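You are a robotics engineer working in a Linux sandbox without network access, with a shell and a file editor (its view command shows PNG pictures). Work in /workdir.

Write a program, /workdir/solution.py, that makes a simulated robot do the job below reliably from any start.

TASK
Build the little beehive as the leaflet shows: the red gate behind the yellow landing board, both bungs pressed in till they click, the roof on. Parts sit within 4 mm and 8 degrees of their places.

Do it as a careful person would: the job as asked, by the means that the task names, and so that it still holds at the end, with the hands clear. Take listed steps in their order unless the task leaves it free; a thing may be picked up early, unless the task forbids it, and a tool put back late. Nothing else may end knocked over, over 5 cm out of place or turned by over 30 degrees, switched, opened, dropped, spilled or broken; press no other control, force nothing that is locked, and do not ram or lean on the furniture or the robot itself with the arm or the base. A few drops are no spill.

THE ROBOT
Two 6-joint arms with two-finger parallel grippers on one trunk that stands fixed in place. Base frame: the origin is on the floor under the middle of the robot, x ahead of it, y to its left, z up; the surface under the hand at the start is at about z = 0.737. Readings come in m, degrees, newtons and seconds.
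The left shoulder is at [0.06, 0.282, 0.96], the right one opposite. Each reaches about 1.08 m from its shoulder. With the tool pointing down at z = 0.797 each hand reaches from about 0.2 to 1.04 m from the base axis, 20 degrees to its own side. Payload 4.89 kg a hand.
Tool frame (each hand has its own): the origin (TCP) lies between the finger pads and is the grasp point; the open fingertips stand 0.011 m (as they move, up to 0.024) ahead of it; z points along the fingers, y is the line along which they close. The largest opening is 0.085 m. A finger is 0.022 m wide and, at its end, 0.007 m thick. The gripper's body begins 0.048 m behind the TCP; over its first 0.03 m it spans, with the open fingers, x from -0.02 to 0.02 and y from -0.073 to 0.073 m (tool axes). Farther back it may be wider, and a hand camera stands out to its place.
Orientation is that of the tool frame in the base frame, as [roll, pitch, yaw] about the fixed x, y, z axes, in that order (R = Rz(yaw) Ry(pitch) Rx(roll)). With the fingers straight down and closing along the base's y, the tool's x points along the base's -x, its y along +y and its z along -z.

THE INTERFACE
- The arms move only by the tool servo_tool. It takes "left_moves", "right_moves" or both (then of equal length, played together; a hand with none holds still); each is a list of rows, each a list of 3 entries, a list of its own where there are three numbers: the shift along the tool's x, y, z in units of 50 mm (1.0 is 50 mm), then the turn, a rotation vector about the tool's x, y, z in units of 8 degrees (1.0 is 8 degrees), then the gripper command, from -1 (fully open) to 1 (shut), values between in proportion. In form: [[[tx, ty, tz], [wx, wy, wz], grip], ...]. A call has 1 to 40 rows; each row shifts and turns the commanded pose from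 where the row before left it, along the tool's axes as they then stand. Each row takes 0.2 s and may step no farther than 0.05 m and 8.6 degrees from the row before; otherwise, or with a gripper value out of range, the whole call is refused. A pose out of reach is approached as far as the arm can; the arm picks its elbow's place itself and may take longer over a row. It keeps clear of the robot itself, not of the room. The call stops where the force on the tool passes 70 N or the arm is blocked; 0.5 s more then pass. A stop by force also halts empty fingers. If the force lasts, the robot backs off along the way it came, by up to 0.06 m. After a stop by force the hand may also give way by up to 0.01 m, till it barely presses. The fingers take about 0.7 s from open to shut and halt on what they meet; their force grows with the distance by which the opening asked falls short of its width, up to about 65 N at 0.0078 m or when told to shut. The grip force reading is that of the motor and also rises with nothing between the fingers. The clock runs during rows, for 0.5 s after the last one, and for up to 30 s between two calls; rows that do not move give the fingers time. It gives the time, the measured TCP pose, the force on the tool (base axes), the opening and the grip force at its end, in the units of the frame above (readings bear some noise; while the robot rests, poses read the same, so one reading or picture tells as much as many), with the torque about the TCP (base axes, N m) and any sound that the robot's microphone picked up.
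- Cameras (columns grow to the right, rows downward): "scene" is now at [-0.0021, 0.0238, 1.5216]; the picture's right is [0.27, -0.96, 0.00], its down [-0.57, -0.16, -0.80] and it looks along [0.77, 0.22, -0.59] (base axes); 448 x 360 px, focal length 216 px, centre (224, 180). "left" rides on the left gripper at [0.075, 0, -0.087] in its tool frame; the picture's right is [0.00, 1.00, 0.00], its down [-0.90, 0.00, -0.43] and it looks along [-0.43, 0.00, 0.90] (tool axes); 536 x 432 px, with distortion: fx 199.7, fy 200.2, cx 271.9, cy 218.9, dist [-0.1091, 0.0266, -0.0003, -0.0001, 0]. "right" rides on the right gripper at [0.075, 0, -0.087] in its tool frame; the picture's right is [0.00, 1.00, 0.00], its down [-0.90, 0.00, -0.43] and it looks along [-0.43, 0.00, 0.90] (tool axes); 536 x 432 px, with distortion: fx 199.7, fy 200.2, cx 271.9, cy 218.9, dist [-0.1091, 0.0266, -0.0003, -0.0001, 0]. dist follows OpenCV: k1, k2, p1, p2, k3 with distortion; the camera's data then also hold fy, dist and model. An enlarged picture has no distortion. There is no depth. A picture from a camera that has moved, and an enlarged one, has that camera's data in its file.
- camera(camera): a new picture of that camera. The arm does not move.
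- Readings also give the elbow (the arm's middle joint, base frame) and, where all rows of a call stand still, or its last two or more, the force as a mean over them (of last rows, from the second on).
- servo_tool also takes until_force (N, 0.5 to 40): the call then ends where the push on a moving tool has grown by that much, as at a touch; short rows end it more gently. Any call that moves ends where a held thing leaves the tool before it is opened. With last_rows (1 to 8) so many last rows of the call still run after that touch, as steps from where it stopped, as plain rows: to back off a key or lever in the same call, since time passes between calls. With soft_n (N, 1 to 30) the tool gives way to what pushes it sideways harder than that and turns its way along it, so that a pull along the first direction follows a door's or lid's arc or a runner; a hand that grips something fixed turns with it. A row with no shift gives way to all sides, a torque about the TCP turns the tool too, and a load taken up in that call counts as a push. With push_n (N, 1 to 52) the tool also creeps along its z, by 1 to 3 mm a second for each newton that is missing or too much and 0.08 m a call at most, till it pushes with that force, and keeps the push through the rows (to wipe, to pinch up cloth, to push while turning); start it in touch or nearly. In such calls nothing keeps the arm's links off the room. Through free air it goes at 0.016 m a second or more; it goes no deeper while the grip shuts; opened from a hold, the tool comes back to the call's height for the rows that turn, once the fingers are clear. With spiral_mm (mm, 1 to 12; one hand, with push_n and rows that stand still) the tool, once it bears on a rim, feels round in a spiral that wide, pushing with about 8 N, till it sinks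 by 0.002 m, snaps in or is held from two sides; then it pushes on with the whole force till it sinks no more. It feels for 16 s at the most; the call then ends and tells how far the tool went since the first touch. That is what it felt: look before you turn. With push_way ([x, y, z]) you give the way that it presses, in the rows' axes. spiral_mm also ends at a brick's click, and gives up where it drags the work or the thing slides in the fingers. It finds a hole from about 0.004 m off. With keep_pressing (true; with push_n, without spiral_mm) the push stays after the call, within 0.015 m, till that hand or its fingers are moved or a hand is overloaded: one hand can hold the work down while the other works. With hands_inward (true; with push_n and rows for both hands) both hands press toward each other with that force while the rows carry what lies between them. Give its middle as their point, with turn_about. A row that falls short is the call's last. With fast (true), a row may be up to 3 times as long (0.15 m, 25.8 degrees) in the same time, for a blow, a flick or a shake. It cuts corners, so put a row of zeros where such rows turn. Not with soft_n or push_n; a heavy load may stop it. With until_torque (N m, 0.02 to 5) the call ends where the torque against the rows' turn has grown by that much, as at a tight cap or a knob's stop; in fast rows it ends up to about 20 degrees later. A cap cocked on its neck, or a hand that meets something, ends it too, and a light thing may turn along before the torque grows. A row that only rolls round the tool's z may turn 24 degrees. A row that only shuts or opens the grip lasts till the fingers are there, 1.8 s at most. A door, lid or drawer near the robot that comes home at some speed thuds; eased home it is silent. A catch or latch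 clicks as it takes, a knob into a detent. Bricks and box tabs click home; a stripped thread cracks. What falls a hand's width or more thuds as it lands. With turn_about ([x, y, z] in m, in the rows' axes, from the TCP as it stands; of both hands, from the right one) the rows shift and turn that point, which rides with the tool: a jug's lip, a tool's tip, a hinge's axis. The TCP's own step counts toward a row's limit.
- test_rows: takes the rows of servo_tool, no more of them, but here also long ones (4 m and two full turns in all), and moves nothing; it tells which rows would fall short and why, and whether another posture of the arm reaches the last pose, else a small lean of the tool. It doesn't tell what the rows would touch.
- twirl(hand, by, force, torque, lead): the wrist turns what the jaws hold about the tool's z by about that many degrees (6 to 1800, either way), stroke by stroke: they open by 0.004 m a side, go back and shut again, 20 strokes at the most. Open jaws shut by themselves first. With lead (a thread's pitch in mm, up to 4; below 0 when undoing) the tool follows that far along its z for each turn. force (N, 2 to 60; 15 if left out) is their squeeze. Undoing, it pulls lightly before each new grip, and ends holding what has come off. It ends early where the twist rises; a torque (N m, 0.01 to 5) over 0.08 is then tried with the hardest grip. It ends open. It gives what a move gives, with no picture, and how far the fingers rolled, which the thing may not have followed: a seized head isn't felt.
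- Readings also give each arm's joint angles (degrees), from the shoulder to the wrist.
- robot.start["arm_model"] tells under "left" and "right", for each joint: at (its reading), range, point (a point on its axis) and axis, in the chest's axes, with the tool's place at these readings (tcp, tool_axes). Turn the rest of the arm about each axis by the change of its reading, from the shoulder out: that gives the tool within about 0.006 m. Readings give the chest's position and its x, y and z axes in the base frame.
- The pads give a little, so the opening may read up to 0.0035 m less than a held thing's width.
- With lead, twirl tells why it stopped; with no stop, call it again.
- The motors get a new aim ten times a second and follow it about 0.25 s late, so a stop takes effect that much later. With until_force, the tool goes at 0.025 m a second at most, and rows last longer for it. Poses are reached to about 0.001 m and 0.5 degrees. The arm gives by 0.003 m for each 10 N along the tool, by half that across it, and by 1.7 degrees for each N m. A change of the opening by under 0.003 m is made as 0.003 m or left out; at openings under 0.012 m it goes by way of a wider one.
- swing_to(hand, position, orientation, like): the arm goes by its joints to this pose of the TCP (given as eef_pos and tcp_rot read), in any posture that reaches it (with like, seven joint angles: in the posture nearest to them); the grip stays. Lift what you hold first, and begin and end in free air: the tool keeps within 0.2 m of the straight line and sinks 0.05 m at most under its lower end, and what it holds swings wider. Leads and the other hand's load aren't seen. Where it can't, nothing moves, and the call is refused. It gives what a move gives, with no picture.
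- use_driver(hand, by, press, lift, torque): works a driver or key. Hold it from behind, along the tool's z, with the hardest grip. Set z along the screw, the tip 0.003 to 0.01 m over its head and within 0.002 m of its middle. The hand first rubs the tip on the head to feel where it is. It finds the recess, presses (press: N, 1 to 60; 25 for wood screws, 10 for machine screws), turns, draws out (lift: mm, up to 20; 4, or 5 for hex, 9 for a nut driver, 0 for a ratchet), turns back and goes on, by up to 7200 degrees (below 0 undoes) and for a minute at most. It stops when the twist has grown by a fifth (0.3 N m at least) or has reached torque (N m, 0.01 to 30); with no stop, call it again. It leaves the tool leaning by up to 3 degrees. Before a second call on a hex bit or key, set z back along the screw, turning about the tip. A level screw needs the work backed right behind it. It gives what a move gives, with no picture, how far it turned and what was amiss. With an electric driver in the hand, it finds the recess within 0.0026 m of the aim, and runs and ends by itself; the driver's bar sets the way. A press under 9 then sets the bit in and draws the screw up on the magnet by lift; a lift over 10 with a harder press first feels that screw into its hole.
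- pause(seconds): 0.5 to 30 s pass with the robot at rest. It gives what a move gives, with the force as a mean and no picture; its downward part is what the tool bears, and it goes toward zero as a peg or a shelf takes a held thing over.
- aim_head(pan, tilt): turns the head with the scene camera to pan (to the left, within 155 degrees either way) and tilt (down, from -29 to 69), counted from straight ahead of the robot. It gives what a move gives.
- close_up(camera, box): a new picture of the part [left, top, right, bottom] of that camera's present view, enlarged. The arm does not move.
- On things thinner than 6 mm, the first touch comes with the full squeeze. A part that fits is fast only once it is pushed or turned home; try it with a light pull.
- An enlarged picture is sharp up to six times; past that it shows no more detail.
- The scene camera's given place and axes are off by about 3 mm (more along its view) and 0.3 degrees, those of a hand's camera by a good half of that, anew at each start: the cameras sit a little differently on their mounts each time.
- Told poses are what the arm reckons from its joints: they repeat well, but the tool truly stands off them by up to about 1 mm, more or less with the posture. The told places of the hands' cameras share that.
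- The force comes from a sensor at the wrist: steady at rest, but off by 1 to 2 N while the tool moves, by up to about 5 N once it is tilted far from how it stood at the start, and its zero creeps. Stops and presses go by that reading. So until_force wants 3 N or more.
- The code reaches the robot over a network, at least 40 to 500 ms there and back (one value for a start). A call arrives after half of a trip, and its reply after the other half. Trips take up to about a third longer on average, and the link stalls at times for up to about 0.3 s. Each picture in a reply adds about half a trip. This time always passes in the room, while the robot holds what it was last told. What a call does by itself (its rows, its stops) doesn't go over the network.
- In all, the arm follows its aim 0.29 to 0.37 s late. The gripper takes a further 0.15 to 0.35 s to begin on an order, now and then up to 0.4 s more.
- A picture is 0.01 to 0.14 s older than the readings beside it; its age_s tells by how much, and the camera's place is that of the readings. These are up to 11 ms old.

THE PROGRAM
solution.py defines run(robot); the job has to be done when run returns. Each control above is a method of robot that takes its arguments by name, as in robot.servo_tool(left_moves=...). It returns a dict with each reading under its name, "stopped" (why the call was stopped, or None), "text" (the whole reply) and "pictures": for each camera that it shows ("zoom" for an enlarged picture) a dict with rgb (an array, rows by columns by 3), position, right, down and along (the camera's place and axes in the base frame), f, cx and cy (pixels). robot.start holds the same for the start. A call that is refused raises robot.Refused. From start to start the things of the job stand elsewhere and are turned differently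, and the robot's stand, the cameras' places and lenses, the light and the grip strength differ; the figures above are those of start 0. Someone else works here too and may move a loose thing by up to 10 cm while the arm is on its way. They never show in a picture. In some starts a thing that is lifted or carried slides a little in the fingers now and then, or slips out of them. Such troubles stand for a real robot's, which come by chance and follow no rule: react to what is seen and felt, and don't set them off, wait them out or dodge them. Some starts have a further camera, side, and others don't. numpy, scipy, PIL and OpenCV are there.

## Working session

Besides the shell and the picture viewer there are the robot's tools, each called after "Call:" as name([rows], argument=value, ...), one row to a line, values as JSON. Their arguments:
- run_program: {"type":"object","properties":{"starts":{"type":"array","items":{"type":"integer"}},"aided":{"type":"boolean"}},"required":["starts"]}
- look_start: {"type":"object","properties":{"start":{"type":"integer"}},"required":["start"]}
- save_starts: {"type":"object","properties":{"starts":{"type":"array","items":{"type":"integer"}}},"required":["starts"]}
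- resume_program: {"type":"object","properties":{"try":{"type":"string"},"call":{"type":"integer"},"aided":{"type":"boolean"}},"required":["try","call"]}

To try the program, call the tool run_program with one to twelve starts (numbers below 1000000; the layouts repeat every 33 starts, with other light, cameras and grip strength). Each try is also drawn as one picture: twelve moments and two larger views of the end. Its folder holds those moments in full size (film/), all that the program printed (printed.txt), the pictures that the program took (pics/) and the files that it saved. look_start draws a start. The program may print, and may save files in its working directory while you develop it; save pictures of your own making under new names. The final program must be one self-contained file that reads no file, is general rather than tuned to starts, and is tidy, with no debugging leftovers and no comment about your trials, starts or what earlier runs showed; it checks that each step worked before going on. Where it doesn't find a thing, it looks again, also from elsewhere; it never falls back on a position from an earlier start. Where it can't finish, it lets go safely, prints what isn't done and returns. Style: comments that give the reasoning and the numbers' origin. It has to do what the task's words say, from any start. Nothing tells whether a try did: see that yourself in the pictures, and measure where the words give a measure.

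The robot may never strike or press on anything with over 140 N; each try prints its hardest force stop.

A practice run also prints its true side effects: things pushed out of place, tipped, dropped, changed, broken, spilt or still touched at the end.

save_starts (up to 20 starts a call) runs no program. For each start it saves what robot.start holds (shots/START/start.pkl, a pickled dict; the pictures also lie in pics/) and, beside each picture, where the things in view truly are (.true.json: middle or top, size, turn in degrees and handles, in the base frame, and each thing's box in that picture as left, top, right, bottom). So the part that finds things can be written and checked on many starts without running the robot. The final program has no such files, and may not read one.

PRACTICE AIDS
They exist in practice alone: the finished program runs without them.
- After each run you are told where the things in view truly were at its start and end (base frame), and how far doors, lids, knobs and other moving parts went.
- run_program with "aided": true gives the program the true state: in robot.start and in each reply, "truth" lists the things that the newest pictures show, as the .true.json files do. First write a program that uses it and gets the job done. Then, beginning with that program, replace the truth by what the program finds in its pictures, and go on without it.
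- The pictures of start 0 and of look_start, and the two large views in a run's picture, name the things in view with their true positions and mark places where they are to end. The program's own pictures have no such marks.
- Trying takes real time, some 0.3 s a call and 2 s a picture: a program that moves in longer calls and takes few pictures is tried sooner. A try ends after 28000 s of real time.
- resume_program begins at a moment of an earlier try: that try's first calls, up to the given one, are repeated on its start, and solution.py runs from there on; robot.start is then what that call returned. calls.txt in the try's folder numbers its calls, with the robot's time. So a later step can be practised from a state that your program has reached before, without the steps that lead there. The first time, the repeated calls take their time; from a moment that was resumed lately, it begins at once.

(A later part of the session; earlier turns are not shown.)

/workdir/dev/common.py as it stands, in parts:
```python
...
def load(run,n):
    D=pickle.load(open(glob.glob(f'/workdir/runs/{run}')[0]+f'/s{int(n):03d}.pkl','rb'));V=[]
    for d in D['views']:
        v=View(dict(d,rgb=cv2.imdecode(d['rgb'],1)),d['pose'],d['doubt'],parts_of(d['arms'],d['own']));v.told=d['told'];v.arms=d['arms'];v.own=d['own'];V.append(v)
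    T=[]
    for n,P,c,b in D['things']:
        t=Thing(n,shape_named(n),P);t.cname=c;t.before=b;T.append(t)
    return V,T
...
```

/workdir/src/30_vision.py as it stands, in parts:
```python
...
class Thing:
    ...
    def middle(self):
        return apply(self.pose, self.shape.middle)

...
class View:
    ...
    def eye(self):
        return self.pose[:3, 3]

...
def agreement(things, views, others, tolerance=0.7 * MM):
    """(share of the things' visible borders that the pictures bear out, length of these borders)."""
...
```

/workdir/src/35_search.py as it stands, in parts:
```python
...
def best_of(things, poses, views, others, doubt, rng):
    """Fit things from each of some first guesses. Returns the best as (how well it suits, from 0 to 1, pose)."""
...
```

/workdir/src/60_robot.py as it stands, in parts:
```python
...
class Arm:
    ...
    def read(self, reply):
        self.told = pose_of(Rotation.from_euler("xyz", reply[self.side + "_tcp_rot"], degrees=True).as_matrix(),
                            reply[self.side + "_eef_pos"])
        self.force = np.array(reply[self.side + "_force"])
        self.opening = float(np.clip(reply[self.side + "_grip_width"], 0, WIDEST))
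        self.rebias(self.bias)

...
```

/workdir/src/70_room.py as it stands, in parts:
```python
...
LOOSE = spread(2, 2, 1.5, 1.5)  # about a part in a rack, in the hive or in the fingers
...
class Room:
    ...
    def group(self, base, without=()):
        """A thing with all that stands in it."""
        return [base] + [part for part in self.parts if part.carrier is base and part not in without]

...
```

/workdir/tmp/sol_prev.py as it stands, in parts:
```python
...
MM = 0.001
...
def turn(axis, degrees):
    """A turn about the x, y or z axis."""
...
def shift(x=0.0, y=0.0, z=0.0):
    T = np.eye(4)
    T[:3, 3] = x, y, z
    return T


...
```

```bash
cd /workdir && cat dev/common.py dev/debug.py dev/mock.py dev/lg.sh dev/w.py dev/ed.py; ls runs | tail -20; ls runs/* -d | wc -l
```

```text
import sys,json,glob,time,pickle;sys.path.insert(0,'/workdir/dev')
from tools import *
for f in sorted(glob.glob('/workdir/src/*.py')):exec(compile(open(f).read(),f,'exec'))
LK=[Linkage([0.06,0.42,0.96]),Linkage([0.06,-0.42,0.96])]
def parts_of(arms,own=None):
    out=[]
    for i,(P,w) in enumerate(arms):
        out.append(Thing('hand',hand_shape(round(w/MM)),P))
        if i!=own: out+=[Thing("link", rod_shape(round(np.linalg.norm(b - a) / MM), round(r / MM)),pose_of(frame_along(b - a), a)) for a,b,r in LK[i].links(P)]
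    return out
def view_of(d,doubt=None,own=None): return View(d,d['pose'].copy(),spread(.1,.1,.01,.01) if doubt is None else doubt,parts_of(d['arms'],own))
def truth(s):
    T={}
    for t in json.load(open(f'/workdir/shots/{s}/pics/000_scene.true.json'))['things']:T.setdefault(t['name'],[]).append(t)
    return T
def data(s): return pickle.load(open(sorted(glob.glob(f'/workdir/runs/00[78]_start{s}/data.pkl'))[-1],'rb'))['views']
exec(open('/workdir/dev/debug.py').read());_LOG[0]=sys.stdout
def snap(*a):pass
@functools.lru_cache(None)
def shape_named(n):
    return {'hive floor':floor_shape,'wall rack':wall_rack_shape,'frame rack':frame_rack_shape,"gate's stand":stand_shape,'leaflet':leaflet_shape,'end wall':end_wall_shape,'plain long wall':lambda:long_wall_shape(False),'numbered long wall':lambda:long_wall_shape(True),'gate':gate_shape,'frame':frame_shape,'excluder':excluder_shape,'feeder':feeder_shape,'crown board':crown_shape,'bung':bung_shape,'roof':roof_shape,'fingertips':lambda:fingertips_shape(0.06)}[n]()
def load(run,n):
    D=pickle.load(open(glob.glob(f'/workdir/runs/{run}')[0]+f'/s{int(n):03d}.pkl','rb'));V=[]
    for d in D['views']:
        v=View(dict(d,rgb=cv2.imdecode(d['rgb'],1)),d['pose'],d['doubt'],parts_of(d['arms'],d['own']));v.told=d['told'];v.arms=d['arms'];v.own=d['own'];V.append(v)
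    T=[]
    for n,P,c,b in D['things']:
        t=Thing(n,shape_named(n),P);t.cname=c;t.before=b;T.append(t)
    return V,T
def wire(v,things,centre,r,size=550,gain=True):
    im=np.ascontiguousarray(v.rgb[:,:,::-1].astype(np.uint8))
    p=v.project(centre)[0].astype(int);x0,y0=max(p[0]-r,0),max(p[1]-r,0)
    c=np.zeros((2*r,2*r,3),np.uint8);q=im[y0:y0+2*r,x0:x0+2*r];c[:q.shape[0],:q.shape[1]]=q
    if gain:c=np.clip((c/255.)**0.7*280,0,255).astype(np.uint8)
    c=cv2.resize(c,(size,size),interpolation=cv2.INTER_CUBIC);k=size/(2*r)
    for t in things:
        for s in t.shape.solids:
            P=(v.project(apply(t.pose,s.corners))[0]-[x0,y0]+.5)*k-.5
            e=apply(inverse(t.pose),v.eye)
            for i,j,f,g in s.edges:
                if max(s.planes[f]@np.r_[e,1],s.planes[g]@np.r_[e,1])>0:
                    cv2.line(c,tuple((P[i]*16).astype(int).tolist()),tuple((P[j]*16).astype(int).tolist()),(255,255,0),1,cv2.LINE_AA,4)
    return c
exec(open('/workdir/dev/faces.py').read())
import time as _time, pickle as _pickle
np.set_printoptions(precision=2,suppress=True,linewidth=200)
_LOG=[None,0,0,_time.process_time(),0.0]
def note(*a):
    if _LOG[0] is None:_LOG[0]=open('log.txt','w')
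    print(f'[{_LOG[4]:.0f}|{_time.process_time()-_LOG[3]:.0f}]',*a,file=_LOG[0]);_LOG[0].flush()
def six(s): return '('+' '.join(f'{v*1000:.1f}' for v in s[:3])+' | '+' '.join(f'{v:.2f}' for v in np.degrees(s[3:]))+')'
def describe(G): return 'tcp '+' '.join(f'{v*1000:.0f}' for v in G[:3,3])+' z '+' '.join(f'{v:.1f}' for v in G[:3,2])+' x '+' '.join(f'{v:.0f}' for v in G[:3,0])
def moved(arm,poses,n,options,r):
    _LOG[4]=r['t']
    extra=[l for l in r['text'].split('\n') if l and not l.startswith(('t:','left_','right_','chest','head','stops so','left joints','right joints'))]
    err=six(step_between(poses[-1],arm.pose,arm.pose[:3,3])) if len(poses) else ''
    note('  mv',arm.side[0],n,{k:v for k,v in options.items() if k!='push_way'} or '',(arm.pose[:3,3]*1000).round(1),err,'F',arm.force,'w',round(arm.opening*1000,1),(r['stopped'] or '').replace('the force on the tool changed by as much as was asked','TOUCH')[:150],' / '.join(extra)[:300])
def _draw(view,things):
    im=np.ascontiguousarray(view.rgb[:,:,::-1].astype(np.uint8))
    for o in outlines(things,[view],()):
        m,tr=o.match(0.0007)
        for p,n,b,t in zip(o.pixels,o.normals,o.border,tr):
            if b:
                d=np.array([n[1],-n[0]])*1.5
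                cv2.line(im,tuple(((p-d)*16).astype(int).tolist()),tuple(((p+d)*16).astype(int).tolist()),(0,255,0) if t>0.25 else (255,0,255),1,cv2.LINE_AA,4)
    return im
def snap(name,views,things):
    _LOG[1]+=1
    D=dict(views=[dict(rgb=cv2.imencode('.png',v.rgb.astype(np.uint8))[1],f=v.f,cx=v.centre[0]+.5,cy=v.centre[1]+.5,pose=v.pose,told=v.told,doubt=v.doubt,arms=getattr(v,'arms',None),own=getattr(v,'own',None)) for v in views],
      things=[(t.name,t.pose,getattr(t.carrier,'name',getattr(t.carrier,'side',None)),getattr(t,'before',None)) for t in things])
    _pickle.dump(D,open(f's{_LOG[1]:03d}.pkl','wb'))
    note('snap',_LOG[1],name)
    return _LOG[1]
def studied(room,arms,part,base,views,shares,cov):
    P=part.pose;foot=apply(P,(0,0,part.shape.low[2]))
    J=np.zeros((6,len(cov)))
    def jac(piv):
        A=np.eye(6);r=foot-piv;A[:3,3:]=-np.array([[0,-r[2],r[1]],[r[2],0,-r[0]],[-r[1],r[0],0]]);return A
    J[:,:6]=jac(part.middle)
    if base:J[:,6:12]=-jac(base.middle)
    R=np.kron(np.eye(2),P[:3,:3].T);sd=np.sqrt(np.diag(R@J@cov@J.T@R.T))
    o=[]
    for a,v in zip(arms,views):
        if a.held is part:o+=['dhold',six(step_between(a.hold,inverse(v.pose@inverse(a.camera.mount))@P,np.zeros(3)))]
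    if not o:o=['dpart',six(step_between(part.before,P,part.middle))]
    if base:o+=['dbase',six(step_between(base.before,base.pose,base.middle))]
    snap(' '.join(['study',part.name,str(np.array(shares)),'sd',six(sd),*o,'view',six(step_between(views[0].told,views[0].pose,views[0].eye))]),views,room.known())
exec(open('/workdir/dev/common.py').read())
import os,io,contextlib
class Fake:
    class Refused(Exception):pass
    def __init__(s,st):
        s.start=pickle.load(open(f'/workdir/shots/{st}/start.pkl','rb'));s.r=dict(s.start,text='',stopped=None);s.w={'left':0,'right':0};s.rows=0
    def servo_tool(s,left_moves=None,right_moves=None,**k):
        a='left' if left_moves else 'right'
        T=pose_of(Rotation.from_euler('xyz',s.r[a+'_tcp_rot'],degrees=True).as_matrix(),s.r[a+'_eef_pos'])
        for t,w,g in left_moves or right_moves:
            assert np.linalg.norm(t)<=1 and np.linalg.norm(w)<=8.6/8,('row',t,w)
            T=T@pose_of(Rotation.from_rotvec(np.array(w)*8,degrees=True).as_matrix(),np.array(t)*.05);s.rows+=1
            if not LK[a=='right'].reaches(T,-0.009):s.bad+=1
        s.r=dict(s.r,**{a+'_eef_pos':T[:3,3],a+'_tcp_rot':Rotation.from_matrix(T[:3,:3]).as_euler('xyz',degrees=True),a+'_grip_width':max(s.w[a],(1-g)/2*.085)})
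        if g<1:s.w[a]=0
        return s.r
    bad=0
def moved(*a):pass
OUT=[]
def note(*a):
    if a[0]=='route':OUT.append(''.join(s[0].upper() for s,_ in a[3])+f'{a[2]:.1f}'+(str(a[3]) if VERB else ''))
    if a[0]=='hive move':OUT[:]=[o for o in OUT if not o.startswith('mv')]+['mv(%d,%d,%d:%.1f b%d)'%a[1:6]]
    if a[0]=='SETBACK':OUT.append('!'+str(a[1])[-22:])
VERB=os.environ.get('V')
Room.study=lambda *a:None
_c=Job.close_on
def close_on(self,part,grip):
    f=grip.arm.set_fingers
    def g(o):
        if o==0:self.body.robot.w[grip.arm.side]=grip.width
        f(o)
    grip.arm.set_fingers=g
    try:_c(self,part,grip)
    finally:del grip.arm.set_fingers
Job.close_on=close_on
def look_round(self):
    for a in self.body.arms:
        if not a.held:self.park(a)
Job.look_round=look_round;Job.survey=lambda s:None
ATTEMPTS=2
if os.environ.get('WIT'):
    _l=Job.lower
    def lower(self,arm):
        self.planner.setbacks=1;_l(self,arm);self.planner.setbacks=0
    Job.lower=lower
    def st_(self,arms,part,base,pts):
        if base is self.floor and part.carrier is arms[0] and not OUT[-1].startswith('w'):OUT.append('w%.1f'%abs(arms[0].pose[:3,1]@arms[1].pose[:3,2]) if len(arms)>1 else 'w-')
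    Room.study=st_
def setup(st):
    job=Job(Fake(st));room=job.room
    for arm in job.body.arms:arm.follow(line(arm.pose,arm.parking,.04))
    v=view_of(data(st)['over']);z=truth(st)['hive floor'][0]['foot_top_z'][0];room.table=Table(v,z);f=f'/workdir/tmp/lay{st}.pkl'
    if not os.path.exists(f):
        room.take_stock(v);pickle.dump([(t.pose,t.carrier is None,t in room.unseen) for t in room.everything],open(f,'wb'))
    room.unseen=set()
    for t,(P,free,un) in zip(room.everything,pickle.load(open(f,'rb'))):
        t.pose=P
        if free:t.carrier=None
        if un:room.unseen.add(t);OUT.append('unseen '+t.name)
    job.get_ready=lambda:None
    return job
if __name__=='__main__':
  for arg in sys.argv[1:]:
    st,_,seed=arg.partition(':');t0=time.time();OUT.clear();job=setup(int(st));room=job.room
    if seed:
        rng=np.random.default_rng(int(seed));f=room.floor;P=f.pose
        for _ in range(3000):
            f.pose=shift(rng.uniform(.72,.93),rng.uniform(.05,.3),P[2,3])@turn('z',rng.choice([-90,0,90,180])+rng.uniform(-25,25))
            if shape_gaps(f.shape,f.pose[None],blocks_of(room.known([f])))[0]>.015:break
        else:f.pose=P
        OUT.append(f'{f.pose[0,3]:.2f},{f.pose[1,3]:.2f},{heading(f.pose):.0f}')
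    try:
        with contextlib.redirect_stdout(io.StringIO()):job.build()
    except Setback as e:OUT.append('FAIL')
    with contextlib.redirect_stdout(io.StringIO()):job.withdraw()
    print(arg,f'{time.time()-t0:.0f}s',job.body.robot.bad,*OUT,flush=True)
#!/bin/bash
# lg.sh run from to [all]
f=$(ls -d /workdir/runs/$1)/log.txt
if [ -n "$4" ]; then flt='1'; else flt='!/  mv/ || /TOUCH|stopped|short|push_n|heard|left the|slid/'; fi
sed -n "/===== $2 /,/===== $3 /p" $f | grep -v ' lock ' | awk "$flt" | sed 's/ view .*//; s/sd ([^)]*)//' | cut -c1-${W:-200}
exec(open('/workdir/dev/common.py').read())
# w.py run cols size n:name[:view[:r]] ... ; wire of the named thing (held one, or nearest to view centre)
ims=[]
for a in sys.argv[4:]:
    n,name,*o=a.split(':');V,T=load(sys.argv[1],n)
    c=[t for t in T if t.name.startswith(name)];h=[t for t in c if t.cname in('left','right')]
    g=h[0] if h else min(c,key=lambda t:np.linalg.norm(V[0].project(t.middle)[0]-[V[0].width/2,V[0].height/2]))
    for k,v in enumerate(V):
        if o and o[0] and int(o[0])!=k:continue
        if len(o)>1:ims.append(wire(v,[g],g.middle,int(o[1]),int(sys.argv[3])))
        else:ims.append(wire(v,[g],v.eye+v.pose[:3,:3]@np.r_[(np.array([v.width/2]*2)-v.centre)/v.f,1],v.width//2,int(sys.argv[3]))[:int(int(sys.argv[3])*.81)])
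mont(ims,int(sys.argv[2]),'/workdir/tmp/m.png')
class Ed:
    def __init__(s,f): s.f='/workdir/src/'+f+'.py';s.s=open(s.f).read()
    def r(s,a,b,n=None):
        assert a in s.s,('missing',a)
        if n: assert s.s.count(a)==n,('count',s.s.count(a),a)
        s.s=s.s.replace(a,b);open(s.f,'w').write(s.s);return s
    def between(s,a,b,new):
        i=s.s.index(a);j=s.s.index(b,i+1) if b else len(s.s)
        s.s=s.s[:i]+new+s.s[j:];open(s.f,'w').write(s.s);return s
008_start19
008_start2
008_start5
008_start7
008_start9
009_start16
010_start0
011_start16
012_start16
013_start19
013_start2
013_start5
014_start11
014_start17
014_start19
014_start4
014_start5
014_start6
014_start8
014_start9
37
```

```bash
cd /workdir && cat runs/014_start17/printed.txt | head -30; grep -n "SETBACK\|=====\|snap 4[0-9]" runs/014_start17/log.txt | cut -c1-200 | head -40; python3 - <<'E'
exec(open('/workdir/dev/common.py').read())
V,T=load('014_start17',43)
print(len(V),[v.rgb.shape for v in V])
cv2.imwrite('/workdir/tmp/m.png',V[0].rgb[:,:,::-1].astype(np.uint8))
E
```

```text
Setback: the frame slipped out of the fingers
Setback: the frame cannot be taken as planned
Setback: the frame cannot be taken as planned
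Setback: the fingers missed the frame
Setback: the fingers missed the frame
Setback: no arm can bring the frame to its place
Setback: no arm can bring the frame to its place
Setback: no arm can bring the frame to its place
Stopped: 8 attempts failed. Not done: frame, frame, excluder, feeder, crown board, bung, bung, roof
36:[36|20] ===== 0 end wall
92:[131|24] ===== 1 end wall
125:[175|26] ===== 2 plain long wall
155:[218|27] ===== 3 numbered long wall
183:[251|29] ===== 4 gate
213:[289|31] ===== 5 frame
244:[334|34] ===== 6 frame
271:[369|38] ===== 7 frame
293:[399|42] snap 40 study frame [0.93 0.85] sd (0.1 0.1 0.1 | 0.05 0.07 0.06) dhold (0.0 0.0 -0.1 | 0.02 0.02 -0.01) dbase (0.1 0.0 0.0 | 0.02 0.00 0.01) view (-0.2 0.1 -0.2 | -0.02 0.09 0.04)
301:[412|43] snap 41 study frame [0.86 0.88] sd (1.3 0.3 0.1 | 0.13 0.76 0.07) dpart (0.0 -1.9 0.5 | -0.39 -0.42 0.03) dbase (-0.2 -0.3 0.0 | 0.06 0.05 0.04) view (-0.8 0.0 -0.0 | -0.04 0.04 0.09)
303:[412|43] ===== 8 frame
309:[420|44] snap 42 study frame [0.92 0.83] sd (0.1 0.1 0.1 | 0.08 0.07 0.05) dpart (-0.0 -0.0 0.0 | -0.07 0.16 -0.07) dbase (0.0 -0.0 -0.1 | -0.05 -0.03 0.01) view (-0.2 0.2 0.1 | -0.04 0.02 -0.01)
316:[436|44] SETBACK the frame slipped out of the fingers
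322:[440|46] snap 43 stock
328:[447|49] snap 44 stock
335:[459|52] snap 45 stock
340:[471|53] snap 46 study frame [0.66] sd (0.9 1.1 1.1 | 0.78 0.17 0.15) dpart (12.8 -8.6 -9.9 | -1.18 -1.03 -2.56) view (-0.2 -0.0 0.9 | -0.17 -0.00 0.07)
341:[471|53] SETBACK the frame cannot be taken as planned
343:[476|53] snap 47 stock
347:[482|53] snap 48 study frame [0.62] sd (0.8 1.2 1.1 | 0.61 0.16 0.18) dpart (23.8 -11.1 -16.1 | 0.80 -1.03 -1.18) view (-0.0 -0.2 0.5 | 0.03 -0.04 -0.06)
348:[482|53] SETBACK the frame cannot be taken as planned
355:[486|55] snap 49 stock
380:[531|63] SETBACK the fingers missed the frame
394:[555|63] SETBACK the fingers missed the frame
398:[560|63] SETBACK no arm can bring the frame to its place
401:[560|64] SETBACK no arm can bring the frame to its place
404:[560|64] SETBACK no arm can bring the frame to its place
1 [(720, 896, 3)]
```

View /workdir/tmp/m.png

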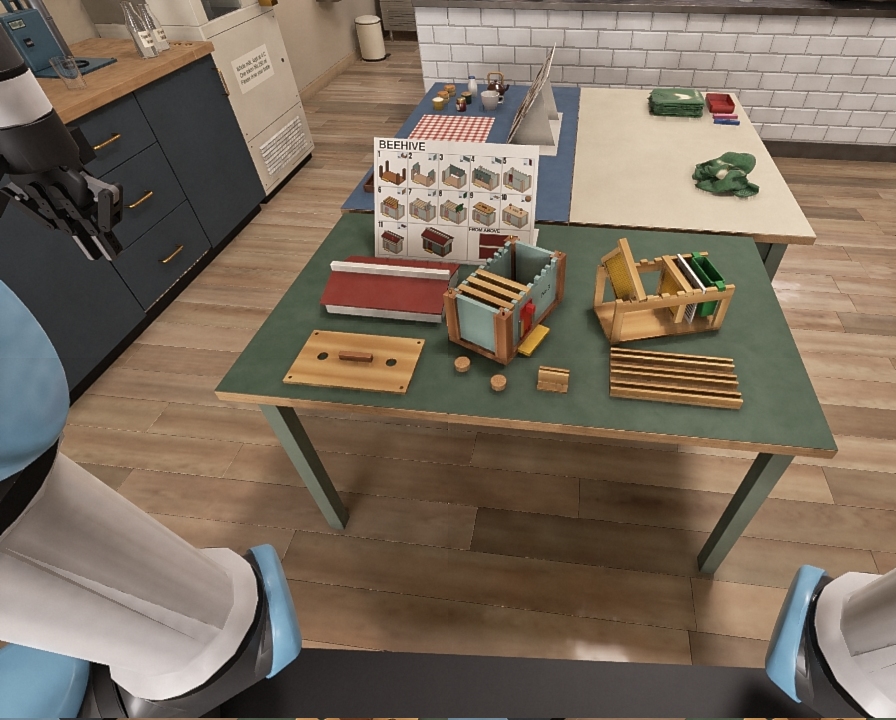

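```bash
cd /workdir && sed -n 303,345p runs/014_start17/log.txt | cut -c1-330; grep -h "slipped\|left the\|slid" runs/01[0-4]*/log.txt | cut -c1-420
```

```text
[412|43] ===== 8 frame
[412|44] route frame 1.24 [('right', 'tcp 0 -30 6 z 0.0 0.3 -1.0 x 0 -1 -0')]
[417|44]   mv l 12  [ 499.1  549.8 1170.4] (-0.9 -0.2 0.4 | -0.01 -0.12 0.07) F [-0.4 -0.7 -0.2] w 15.6  
[420|44]   mv r 12  [ 819.  -277.3  919.6] (1.0 -0.8 0.3 | -0.08 0.05 -0.08) F [0.  0.3 0.4] w 21.7  
[420|44] lock frame rack [0.83, 0.82]
[420|44] lock frame [0.92]
[420|44] snap 42 study frame [0.92 0.83] sd (0.1 0.1 0.1 | 0.08 0.07 0.05) dpart (-0.0 -0.0 0.0 | -0.07 0.16 -0.07) dbase (0.0 -0.0 -0.1 | -0.05 -0.03 0.01) view (-0.2 0.2 0.1 | -0.04 0.02 -0.01)
[423|44]   mv r 3 {'until_force': 6} [ 822.6 -274.8  902. ] (-0.3 0.7 -0.1 | -0.06 -0.16 -0.11) F [-0.3 -0.1  0.2] w 21.7  
[424|44]   mv r 2  [ 822.6 -275.9  902.2] (0.0 -0.1 0.2 | 0.00 -0.00 0.00) F [-0.1  0.1  0. ] w 21.7  
[427|44]   mv r 4 {'until_force': 5} [ 830.5 -274.1  870.9] (-0.2 -0.0 -0.4 | 0.00 -0.00 0.00) F [-0.1  0.8  0.3] w 21.7  
[429|44]   mv r 3  [ 830.4 -274.   870.8]  F [0.1 0.4 0.1] w 16.0  
[434|44]   mv r 9 {'until_force': 12} [ 830.3 -274.   984.2] (-0.1 0.0 0.2 | -0.00 0.00 -0.00) F [-0.2 -0.4 -0.8] w 16.0  
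[436|44]   mv r 13  [ 847.7 -113.  1016.8] (-43.2 -142.1 12.3 | -0.42 0.33 -22.29) F [-1.1 -0.1 -0.1] w 0.0 stopped in row 7 (right hand): the held thing left the tool; the commanded pose is now the measured one stopped in row 7 (right hand): the held thing left the tool; the commanded pose is now the measured one
[436|44] SETBACK the frame slipped out of the fingers
[440|44]   mv r 16  [ 499.8 -550.4 1169.6] (-0.2 -0.4 -0.4 | 0.16 0.02 -0.11) F [0.1 0.2 0.1] w 0.0  
[440|45] search frame [0.36, 0.36, 0.3, 0.36, 0.36, 0.3]
[440|46] search frame [0.68, 0.71, 0.66, 0.52, 0.68, 0.65]
[440|46] search frame [0.12]
[440|46] search frame [0.0]
[440|46] snap 43 stock
[447|46]   mv r 15  [1032.8 -631.5 1017.1] (-0.2 1.1 -0.4 | -0.36 0.08 0.44) F [-0.7  0.3  0.3] w 0.0  
[447|47] search frame [0.26, 0.17, 0.24, 0.18, 0.16, 0.24]
[447|49] search frame [0.31, 0.31, 0.28, 0.35, 0.35, 0.33]
[447|49] search frame [0.12]
[447|49] search frame [0.0]
[447|49] snap 44 stock
[455|49]   mv r 15  [ 500.4 -548.1 1170.5] (0.4 1.9 0.5 | 0.06 -0.18 -0.21) F [ 0.3 -0.3  0.2] w 0.0  
[459|49]   mv l 14  [ 819.7  159.1 1040.9] (0.2 -0.9 -0.1 | 0.01 0.04 -0.14) F [-0.6  0.6 -0.6] w 15.6  
[459|51] search frame [0.21, 0.2, 0.17, 0.16, 0.16, 0.12]
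[459|52] search frame [0.5, 0.41, 0.5, 0.53, 0.5, 0.51]
[459|52] search frame [0.15]
[459|52] search frame [0.04]
[459|52] snap 45 stock
[466|52]   mv l 14  [ 498.3  549.6 1169.8] (-1.7 -0.4 -0.2 | -0.21 -0.22 0.07) F [-0.7 -0.5 -0.5] w 15.6  
[466|52] route frame 2.29 [('right', 'tcp 0 41 11 z 0.0 -0.7 -0.7 x 0 1 -1')]
[471|52]   mv r 19  [1051.5 -590.2  834.4] (0.1 0.0 0.7 | 0.15 0.07 -0.07) F [ 1.  -0.2  0.1] w 39.9  
[471|53] lock frame [0.56, 0.65, 0.64]
[471|53] snap 46 study frame [0.66] sd (0.9 1.1 1.1 | 0.78 0.17 0.15) dpart (12.8 -8.6 -9.9 | -1.18 -1.03 -2.56) view (-0.2 -0.0 0.9 | -0.17 -0.00 0.07)
[471|53] SETBACK the frame cannot be taken as planned
[476|53]   mv r 19  [ 498.7 -550.  1168.5] (-1.3 0.0 -1.5 | -0.07 -0.21 -0.13) F [ 0.8 -0.3  0.3] w 39.9  
[476|53] snap 47 stock
[476|53] route frame 3.38 [('right', 'tcp 0 57 7 z 0.0 -0.9 -0.5 x 0 0 -1')]
[482|53]   mv r 17  [1050.3 -612.4  828. ] (0.2 1.4 -0.2 | 0.18 0.25 -0.05) F [-0.2 -0.4  0. ] w 39.9  
[95|24]   mv l 10 {'until_force': 12} [ 704.1 -165.3  902.7] (-0.3 -0.3 -87.9 | -0.02 0.10 0.07) F [-0.1  0.1 -0.7] w 0.0 stopped in row 3 (left hand): the held thing left the tool; the commanded pose is now the measured one stopped in row 3 (left hand): the held thing left the tool; the commanded pose is now the measured one
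[95|24] SETBACK the end wall slipped out of the fingers
[436|44]   mv r 13  [ 847.7 -113.  1016.8] (-43.2 -142.1 12.3 | -0.42 0.33 -22.29) F [-1.1 -0.1 -0.1] w 0.0 stopped in row 7 (right hand): the held thing left the tool; the commanded pose is now the measured one stopped in row 7 (right hand): the held thing left the tool; the commanded pose is now the measured one
[436|44] SETBACK the frame slipped out of the fingers
[700|71]   mv l 3 {'until_force': 12} [740.2 482.5 866.2] (0.1 0.2 0.0 | 0.11 -0.09 0.10) F [-0.6  0.1  1. ] w 0.0 stopped in row 3 (left hand): the held thing left the tool; the commanded pose is now the measured one stopped in row 3 (left hand): the held thing left the tool; the commanded pose is now the measured one
[700|71] SETBACK the roof slipped out of the fingers
```

```bash
cd /workdir && for r in 014_start19 014_start5 013_start5 013_start19; do echo $r; grep -n "snap.*gate\|snap.*stock" runs/$r/log.txt | sed 's/ sd .*//' | awk '{printf "%s %s %s; ", $3,$4,$6}'; echo; done; cat > tmp/tw.py <<'E'
exec(open('/workdir/dev/common.py').read())
import re
def note(*a):pass
for run in ['014_start19','014_start5','013_start5','013_start19']:
    ns=[int(m.group(1)) for m in re.finditer(r'snap (\d+) study gate',open(f'/workdir/runs/{run}/log.txt').read())][:4]
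    for n in ns:
        V,T=load(run,n);g=[t for t in T if t.name=='gate'][0];P=g.pose;m=g.shape.middle[2];out=[]
        for F in [np.eye(4)]+[shift(z=m)@turn(a,180)@shift(z=-m) for a in 'xyz']:
            q,_=best_of([g],[P@F],V,T,LOOSE/2,np.random.default_rng(0));s,l=agreement([g],V,T)
            s2,l2=agreement([g],V,T,0.35*MM)
            out.append(f'q{q:.2f} s{s:.3f} net{(2*s-1)*l*1000:.0f} t{(2*s2-1)*l2*1000:.0f}')
        print(run,n,len(V),g.cname,' | '.join(out))
E
OMP_NUM_THREADS=1 python3 tmp/tw.py
```

```text
014_start19
3 stock ; 4 stock ; 5 stock ; 6 stock ; 7 stock ; 27 study [0.96]; 28 study [0.77]; 29 stock ; 30 study [0.77]; 31 stock ; 32 study [0.79]; 33 stock ; 34 study [0.74]; 35 stock ; 36 study [0.81]; 37 stock ; 38 study [0.78]; 39 stock ; 40 study [0.75]; 41 stock ; 42 study [0.82]; 
014_start5
3 stock ; 4 stock ; 24 study [0.89; 25 study [0.88; 26 study [0.87; 27 study [0.94; 73 stock ; 81 stock ; 
013_start5
3 stock ; 4 stock ; 23 study [0.9; 24 study [0.92; 25 study [0.86; 26 study [0.92; 52 stock ; 54 stock ; 55 stock ; 56 stock ; 57 stock ; 58 stock ; 59 stock ; 60 stock ; 
013_start19
3 stock ; 4 stock ; 5 stock ; 6 stock ; 23 study [0.46]; 24 stock ; 25 stock ; 26 study [0.44]; 27 stock ; 28 stock ; 29 stock ; 30 study [0.46]; 31 stock ; 32 stock ; 33 study [0.43]; 34 stock ; 35 study [0.95]; 36 stock ; 37 study [0.94]; 38 study [0.9]; 39 study [0.93; 40 study [0.96; 41 study [0.9; 66 stock ; 67 stock ; 68 stock ; 69 stock ; 70 stock ; 71 stock ; 72 stock ; 
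014_start19 27 2 None q0.94 s0.955 net424 t415 | q0.77 s0.786 net336 t333 | q0.96 s0.964 net477 t465 | q0.79 s0.813 net341 t333
014_start19 28 3 right q0.72 s0.768 net427 t372 | q0.83 s0.860 net515 t496 | q0.94 s0.972 net654 t634 | q0.68 s0.740 net384 t334
014_start19 30 3 right q0.72 s0.770 net421 t360 | q0.82 s0.858 net509 t505 | q0.92 s0.962 net639 t630 | q0.70 s0.751 net393 t371
014_start19 32 3 right q0.75 s0.813 net507 t407 | q0.84 s0.871 net528 t518 | q0.94 s0.967 net669 t637 | q0.74 s0.787 net446 t422
014_start5 24 2 gate's stand q0.88 s0.894 net409 t407 | q0.91 s0.932 net304 t289 | q0.62 s0.691 net182 t169 | q0.73 s0.817 net269 t269
014_start5 25 2 left q0.86 s0.893 net374 t361 | q0.87 s0.906 net324 t324 | q0.60 s0.681 net185 t163 | q0.80 s0.851 net293 t293
014_start5 26 2 left q0.86 s0.894 net362 t351 | q0.87 s0.902 net321 t315 | q0.59 s0.662 net165 t156 | q0.77 s0.827 net270 t265
014_start5 27 2 hive floor q0.90 s0.936 net313 t311 | q0.85 s0.892 net255 t226 | q0.54 s0.608 net92 t65 | q0.93 s0.968 net198 t198
013_start5 23 2 gate's stand q0.91 s0.929 net438 t436 | q0.91 s0.932 net304 t297 | q0.62 s0.688 net180 t172 | q0.74 s0.828 net281 t281
013_start5 24 2 left q0.89 s0.941 net370 t370 | q0.87 s0.920 net304 t303 | q0.59 s0.666 net159 t151 | q0.81 s0.892 net306 t306
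013_start5 25 2 left q0.83 s0.864 net328 t326 | q0.89 s0.926 net315 t313 | q0.58 s0.653 net151 t147 | q0.77 s0.831 net280 t277
013_start5 26 2 hive floor q0.90 s0.927 net321 t320 | q0.88 s0.902 net259 t250 | q0.56 s0.614 net96 t53 | q0.88 s0.902 net183 t183
013_start19 23 2 None q0.43 s0.461 net-47 t-78 | q0.35 s0.381 net-154 t-194 | q0.36 s0.392 net-140 t-173 | q0.47 s0.486 net-17 t-42
013_start19 26 2 None q0.41 s0.449 net-63 t-85 | q0.36 s0.395 net-137 t-176 | q0.36 s0.382 net-153 t-184 | q0.46 s0.471 net-33 t-58
013_start19 30 2 None q0.34 s0.432 net-83 t-113 | q0.31 s0.381 net-158 t-202 | q0.29 s0.378 net-157 t-195 | q0.33 s0.421 net-103 t-127
013_start19 33 2 None q0.41 s0.426 net-57 t-66 | q0.38 s0.399 net-68 t-77 | q0.38 s0.390 net-80 t-91 | q0.42 s0.427 net-50 t-58
```

```bash
cd /workdir && W=190 dev/lg.sh 014_start5 13 15 | grep -v "^.*search" | head -70
```

```text
[620|70] ===== 13 bung
[620|70] route bung 0.0 [('left', 'tcp 0 0 32 z 0.0 -0.0 -1.0 x 0 -1 0')]
[629|71] snap 62 study bung [0.98]  dpart (1.0 0.7 -0.3 | -0.18 0.20 0.13)
[644|71] snap 63 study bung [0.77 0.9 ]  dhold (-0.6 -0.3 0.2 | -0.73 1.80 0.26) dbase (-0.8 -0.4 -0.1 | -0.02 0.01 -0.04)
[647|72] snap 64 study bung [0.8 0.9]  dhold (0.6 -0.0 0.6 | -0.15 -2.84 -0.41) dbase (-0.3 0.1 0.0 | -0.01 0.01 0.09)
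[650|72] off at entry (-0.5 -0.2 0.7 | 0.19 -0.15 -0.04)
[652|72]   mv l 9 {'until_force': 5} [893.3 225.2 921.9] (0.1 -0.2 5.6 | 0.00 -0.00 -0.00) F [ 0.9 -0.3  0.7] w 31.9 stopped in row 9 (left hand): TOUCH; the commanded pose now lies on the r
[652|72] lowered to 6.6 drop 1.0000000000000044
[656|73] snap 65 study bung [0.91 0.92]  dpart (-0.1 0.3 6.5 | -0.47 0.42 0.61) dbase (0.5 0.2 -0.1 | -0.01 0.01 0.07)
[656|73] seated (-0.7 -0.3 6.7 | -0.48 -0.37 0.61)
[664|73]   mv l 13 {'until_force': 4} [893.5 224.6 933. ] (0.0 -0.2 3.2 | -0.15 0.10 -0.02) F [-0.4 -0.1  1.3] w 0.0 stopped in row 13 (left hand): TOUCH; the commanded pose now lies on the 
[666|73]   mv l 8 {'push_n': 15} [893.5 224.  931.4]  F [-1.8  0.2 16. ] w 0.0  
[669|73]   mv l 8 {'push_n': 30} [893.2 223.9 929.6]  F [-3.7  0.6 30.4] w 0.0  
[671|73]   mv l 8 {'push_n': 42} [893.2 224.3 925.5]  F [-6.   1.2 42. ] w 0.0  heard: snap
[673|73] snap 66 study bung [0.96 0.92]  dpart (0.1 0.1 -6.8 | 1.42 -0.45 0.20) dbase (-0.2 0.1 -0.0 | -0.00 0.03 -0.03)
[673|73] seated (-0.5 -0.3 -0.1 | 0.26 0.93 0.84)
[673|73] ===== 14 bung
[673|73] route bung 0.33 [('left', 'tcp 0 6 34 z 0.0 -0.3 -1.0 x 0 1 -0')]
[677|74] snap 67 study bung [0.94]  dpart (0.2 -0.5 -0.1 | 0.83 -0.42 -0.54)
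[694|75] snap 68 study bung [0.85 0.87]  dhold (-0.9 0.3 1.0 | 1.01 -1.26 0.06) dbase (0.1 0.5 -0.1 | -0.02 0.02 -0.03)
[697|75] snap 69 study bung [0.82 0.88]  dhold (0.0 0.0 0.2 | -0.10 -0.15 -0.05) dbase (-0.0 -0.0 -0.0 | -0.00 0.01 0.01)
[700|75] off at entry (0.3 0.0 0.0 | -0.07 -0.34 -0.03)
[702|75]   mv l 9 {'until_force': 5} [916.4  82.6 924.7] (0.1 -0.3 6.0 | -0.00 0.00 0.00) F [ 0.8 -0.1  0.3] w 31.2 stopped in row 8 (left hand): TOUCH; the commanded pose now lies on the ro
[702|75] lowered to 7.0 drop 1.0000000000000044
[708|76] snap 70 study bung [0.79 0.86]  dhold (-0.1 -0.3 -0.4 | -0.70 0.80 -1.10) dbase (-0.4 -0.0 0.1 | -0.02 0.01 -0.05)
[712|76] off at entry (0.2 0.2 0.4 | -0.10 -0.23 0.22)
[714|76]   mv l 9 {'until_force': 5} [915.9  83.4 924.4] (0.1 -0.1 6.0 | -0.14 0.01 -0.02) F [ 0.6 -0.6  1. ] w 31.2 stopped in row 8 (left hand): TOUCH; the commanded pose now lies on the r
[714|76] lowered to 7.0 drop 1.0000000000000044
[718|77] snap 71 study bung [0.86 0.86]  dpart (0.2 0.2 7.1 | 0.23 0.42 -0.06) dbase (0.6 0.2 0.0 | -0.00 0.00 -0.02)
[718|77] seated (-0.8 -0.4 7.1 | -0.35 0.32 0.01)
[730|77]   mv l 13 {'until_force': 4} [920.5  78.1 935.7] (0.2 -0.3 3.9 | 0.04 0.09 -0.25) F [0.5 0.  1. ] w 0.0 stopped in row 13 (left hand): TOUCH; the commanded pose now lies on the row'
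[732|77]   mv l 8 {'push_n': 15} [920.   79.1 933.9]  F [-4.4  3.1 15.7] w 0.0  
[735|77]   mv l 8 {'push_n': 30} [918.1  81.4 930.8]  F [-8.8  8.3 29.4] w 0.0  
[737|77]   mv l 8 {'push_n': 42} [919.5  80.3 930.2]  F [-9.6  7.5 42.5] w 0.0  
[740|77]   mv l 8 {'push_n': 52} [919.4  80.3 930.1]  F [-9.5  5.8 51.3] w 0.0  
[742|78] snap 72 study bung [0.9  0.85]  dpart (1.4 -0.9 -3.6 | -10.87 -6.75 0.83) dbase (0.2 -0.6 0.1 | -0.04 0.01 -0.36)
[742|78] seated (-1.1 0.8 3.2 | 4.37 -11.55 1.17)
[742|78] SETBACK the bung does not sit right
[748|78] snap 73 stock
[754|79] snap 74 study bung [0.91 0.87]  dpart (-1.1 0.5 0.3 | 0.25 1.33 0.71) dbase (-0.6 0.5 -0.2 | -0.01 -0.01 0.26)
[754|79] seated (-1.1 0.1 3.7 | 3.15 -11.03 1.72)
[754|79] route bung 0.33 [('left', 'tcp -6 -2 34 z 0.3 0.1 -1.0 x -1 -0 -0')]
[758|80] snap 75 study bung [0.88 0.88]  dpart (0.5 0.6 -0.3 | -0.88 -0.71 -1.19) dbase (-0.0 0.3 0.1 | -0.03 -0.02 -0.33)
[775|82] snap 76 study bung [0.84 0.86]  dhold (0.6 -0.5 0.1 | -1.27 -2.49 -0.42) dbase (0.5 -3.9 -0.2 | -0.04 -0.02 0.81)
[780|83] snap 77 study bung [0.79 0.8 ]  dhold (0.0 0.1 -0.0 | 0.10 0.41 0.03) dbase (0.1 0.4 0.0 | -0.02 -0.01 0.25)
[786|83] off at entry (-0.0 0.0 0.0 | -0.37 -0.04 -0.35)
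[788|83]   mv l 9 {'until_force': 5} [919.   77.6 924.3] (0.1 0.3 6.4 | -0.00 -0.00 0.00) F [0.5 0.1 0.8] w 31.9 stopped in row 8 (left hand): TOUCH; the commanded pose now lies on the row's
[788|83] lowered to 7.4 drop 1.0000000000000044
[790|85] snap 78 study bung [0.78 0.81]  dhold (0.1 -0.2 0.0 | -0.55 -0.22 -0.36) dbase (0.0 0.2 0.0 | -0.04 -0.00 -0.05)
[790|85] off at entry (0.1 0.3 -0.4 | 0.15 -0.12 0.16)
[794|85]   mv l 9 {'until_force': 5} [918.6  77.2 924. ] (-0.3 -0.3 6.1 | -0.00 0.00 -0.00) F [0.2 0.3 1.3] w 31.9 stopped in row 7 (left hand): TOUCH; the commanded pose now lies on the row
[794|85] lowered to 7.1 drop 1.0000000000000044
[796|86] snap 79 study bung [0.78 0.81]  dhold (-0.1 0.3 -0.1 | 0.62 0.58 0.12) dbase (0.3 0.1 -0.1 | -0.04 0.00 -0.00)
[802|87] off at entry (-0.2 0.2 -0.2 | 0.16 -0.12 -0.08)
[804|87]   mv l 9 {'until_force': 5} [918.7  77.8 924.2] (0.5 0.2 6.4 | -0.14 -0.03 0.08) F [0.2 0.4 1.1] w 31.9 stopped in row 7 (left hand): TOUCH; the commanded pose now lies on the row's
[804|87] lowered to 7.4 drop 1.0000000000000044
[805|88] snap 80 study bung [0.74 0.83]  dhold (0.1 -0.2 0.1 | -0.32 -0.46 0.23) dbase (0.3 0.1 -0.1 | -0.04 0.02 0.03)
[808|88] off at entry (-0.3 -0.0 -0.2 | -0.28 0.03 -0.10)
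[811|88]   mv l 9 {'until_force': 5} [919.1  77.5 923.9] (0.1 -0.3 6.1 | -0.00 -0.00 0.00) F [0.7 0.8 0.5] w 31.9 stopped in row 7 (left hand): TOUCH; the commanded pose now lies on the row'
[811|88] lowered to 7.1 drop 1.0000000000000044
[813|88] SETBACK the bung does not go in
[818|88] still roof 0.0 0.01
[818|88] snap 81 stock
[824|89] snap 82 study bung [0.83 0.8 ]  dhold (-0.0 0.0 0.1 | 0.12 -0.22 -0.42) dbase (-0.1 -0.4 -0.1 | -0.05 -0.01 -0.23)
[828|90] snap 83 study bung [0.76 0.81]  dhold (-0.1 -0.0 -0.1 | -0.15 0.77 0.51) dbase (-0.0 0.3 -0.1 | -0.05 0.01 0.15)
[832|90] off at entry (-0.4 -0.2 -0.0 | 0.11 0.02 -0.02)
[834|90]   mv l 9 {'until_force': 5} [918.9  77.4 924.1] (0.8 -0.1 6.3 | 0.00 -0.00 0.00) F [0.6 0.5 0.8] w 31.9 stopped in row 8 (left hand): TOUCH; the commanded pose now lies on the row's
[834|90] lowered to 7.3 drop 1.0000000000000044
[835|91] snap 84 study bung [0.8  0.84]  dhold (0.1 -0.1 0.1 | -0.16 -0.53 -0.59) dbase (0.1 0.0 -0.1 | -0.05 0.01 0.05)
[841|91] off at entry (-0.3 0.3 -0.5 | -0.21 -0.09 0.07)
```

```bash
cd /workdir && for r in 012_start16 013_start2 014_start4 014_start6 014_start8 014_start11; do echo $r; W=150 dev/lg.sh $r 13 15 | grep "lowered\|push_n\|seated" | sed 's/^[^ ]* *//; s/mv . 8 //; s/ w 0.0//; s/heard.*snap.*/SNAP/; s/ drop.*//' | tr '\n' ';' | cut -c1-900; echo; done
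```

```text
012_start16
lowered to 4.7;seated (0.4 -0.6 5.2 | 0.55 0.54 -0.14);{'push_n': 15} [722.  171.6 915.7]  F [-2.7  0.9 14. ]  ;{'push_n': 30} [722.1 171.9 911.1]  F [-6.3  1.8 28.9]  SNAP;{'push_n': 42} [722.1 171.9 911. ]  F [-9.2  2.4 42.7]  ;{'push_n': 52} [722.2 171.9 910.9]  F [-10.8   2.7  50.9]  ;seated (0.3 -0.3 -0.7 | -0.20 0.30 -0.12);lowered to 5.6;seated (0.8 0.4 4.8 | 1.94 -0.02 0.56);{'push_n': 15} [725.4  21.1 915.8]  F [-2.3  1.5 15.1]  ;{'push_n': 30} [725.4  20.7 913.6]  F [-4.9  0.3 30.2]  ;{'push_n': 42} [725.4  21.3 910. ]  F [-7.6  4.3 42.4]  SNAP;{'push_n': 52} [725.4  21.3 909.8]  F [-9.4  5.1 51.8]  ;seated (0.9 0.1 -1.2 | -1.92 1.42 0.72);

013_start2
lowered to 6.7;seated (-0.7 0.3 5.9 | -1.58 3.36 -1.43);{'push_n': 15} [883.8 181.6 919.3]  F [-2.2  0.7 14. ]  ;{'push_n': 30} [883.7 181.6 917.5]  F [-1.9  1.7 29.2]  ;{'push_n': 42} [883.7 181.4 913.4]  F [-4.4  2.1 42.9]  SNAP;seated (-0.7 1.2 -0.1 | 0.17 0.37 -1.53);lowered to 6.6;seated (-2.9 1.2 5.2 | 1.14 -0.67 -0.18);seated (-1.4 1.3 6.2 | 1.10 -0.60 0.09);{'push_n': 15} [738.7 143.7 919.6]  F [-2.   0.6 14.1]  ;{'push_n': 30} [738.9 143.6 914.3]  F [-6.   2.3 26.8]  SNAP;seated (-0.6 1.0 0.5 | -1.23 -2.15 -0.22);

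014_start4
lowered to 5.5;seated (-0.6 -0.0 6.7 | 0.52 -1.20 0.61);{'push_n': 15} [792.8 186.1 930.7]  F [-3.2  0.7 16.3]  ;{'push_n': 30} [793.7 186.  928.8]  F [-2.2  1.6 29.2]  ;{'push_n': 42} [792.4 185.9 924.4]  F [-11.1   2.2  41.7]  SNAP;seated (-0.1 -0.1 -0.4 | 1.11 -0.86 0.56);lowered to 6.2;seated (-0.5 0.0 6.3 | 0.54 -2.14 -0.09);{'push_n': 15} [643.2 195.8 930.3]  F [-2.3  0.7 16.2]  ;{'push_n': 30} [643.9 195.9 927.8]  F [-2.8  0.2 30.5]  ;{'push_n': 42} [644.5 195.8 927.6]  F [-2.   1.4 40.4]  ;{'push_n': 52} [641.1 195.6 923.9]  F [-14.5   3.   52.3]  SNAP;seated (-0.1 -0.6 -0.8 | 0.38 -1.72 -1.17);

014_start6
lowered to 6.7;seated (-0.5 1.3 6.0 | 1.92 2.15 0.96);{'push_n': 15} [758.7 262.6 925.3]  F [-3.1  0.3 14.1]  ;{'push_n': 30} [758.5 262.7 919.9]  F [-6.8  1.4 29.5]  SNAP;seated (-0.9 1.7 -0.1 | -0.42 0.05 1.54);lowered to 6.6;seated (-0.7 0.9 6.1 | 3.46 -1.07 -0.48);{'push_n': 15} [759.8 112.7 924.5]  F [-2.4 -0.9 14.8]  ;{'push_n': 30} [759.8 112.5 920.1]  F [-5.7  2.  30.6]  SNAP;seated (-0.4 1.2 -0.3 | 0.80 -0.81 -1.65);

014_start8
lowered to 6.2;seated (0.2 0.6 5.3 | -1.06 -0.51 -0.49);{'push_n': 15} [809.  252.4 928.1]  F [-1.7 -0.4 14.9]  ;{'push_n': 30} [808.6 252.9 923.5]  F [-5.1  1.4 28.6]  SNAP;seated (0.3 1.0 -0.7 | 0.88 0.04 -0.47);lowered to 6.2;seated (0.5 0.9 6.0 | 0.64 -0.20 -0.08);{'push_n': 15} [824.1 103.4 928.5]  F [-0.9  0.4 15.1]  ;{'push_n': 30} [824.2 103.6 923.1]  F [-3.5  0.9 27.8]  SNAP;seated (0.8 0.5 -0.1 | 0.65 0.21 -1.31);

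014_start11
lowered to 7.3;lowered to 7.0;lowered to 4.2;seated (-0.3 0.3 7.1 | -1.12 1.93 -0.00);{'push_n': 15} [784.5 155.1 919.7]  F [-4.2  1.  14.9]  ;{'push_n': 30} [784.8 155.3 917.8]  F [-7.3  1.4 29.7]  ;{'push_n': 42} [784.9 155.2 913.5]  F [-10.4   4.4  42.8]  SNAP;seated (-0.5 1.2 -0.2 | -1.16 0.81 0.25);lowered to 5.8;seated (-0.5 0.8 4.7 | 1.12 0.14 -1.29);{'push_n': 15} [762.    6.9 919.1]  F [-2.7  0.3 14.7]  ;{'push_n': 30} [761.9   7.2 914. ]  F [-4.6  1.8 29.7]  SNAP;seated (-0.6 1.4 -1.0 | -2.05 -0.26 -1.35);
```

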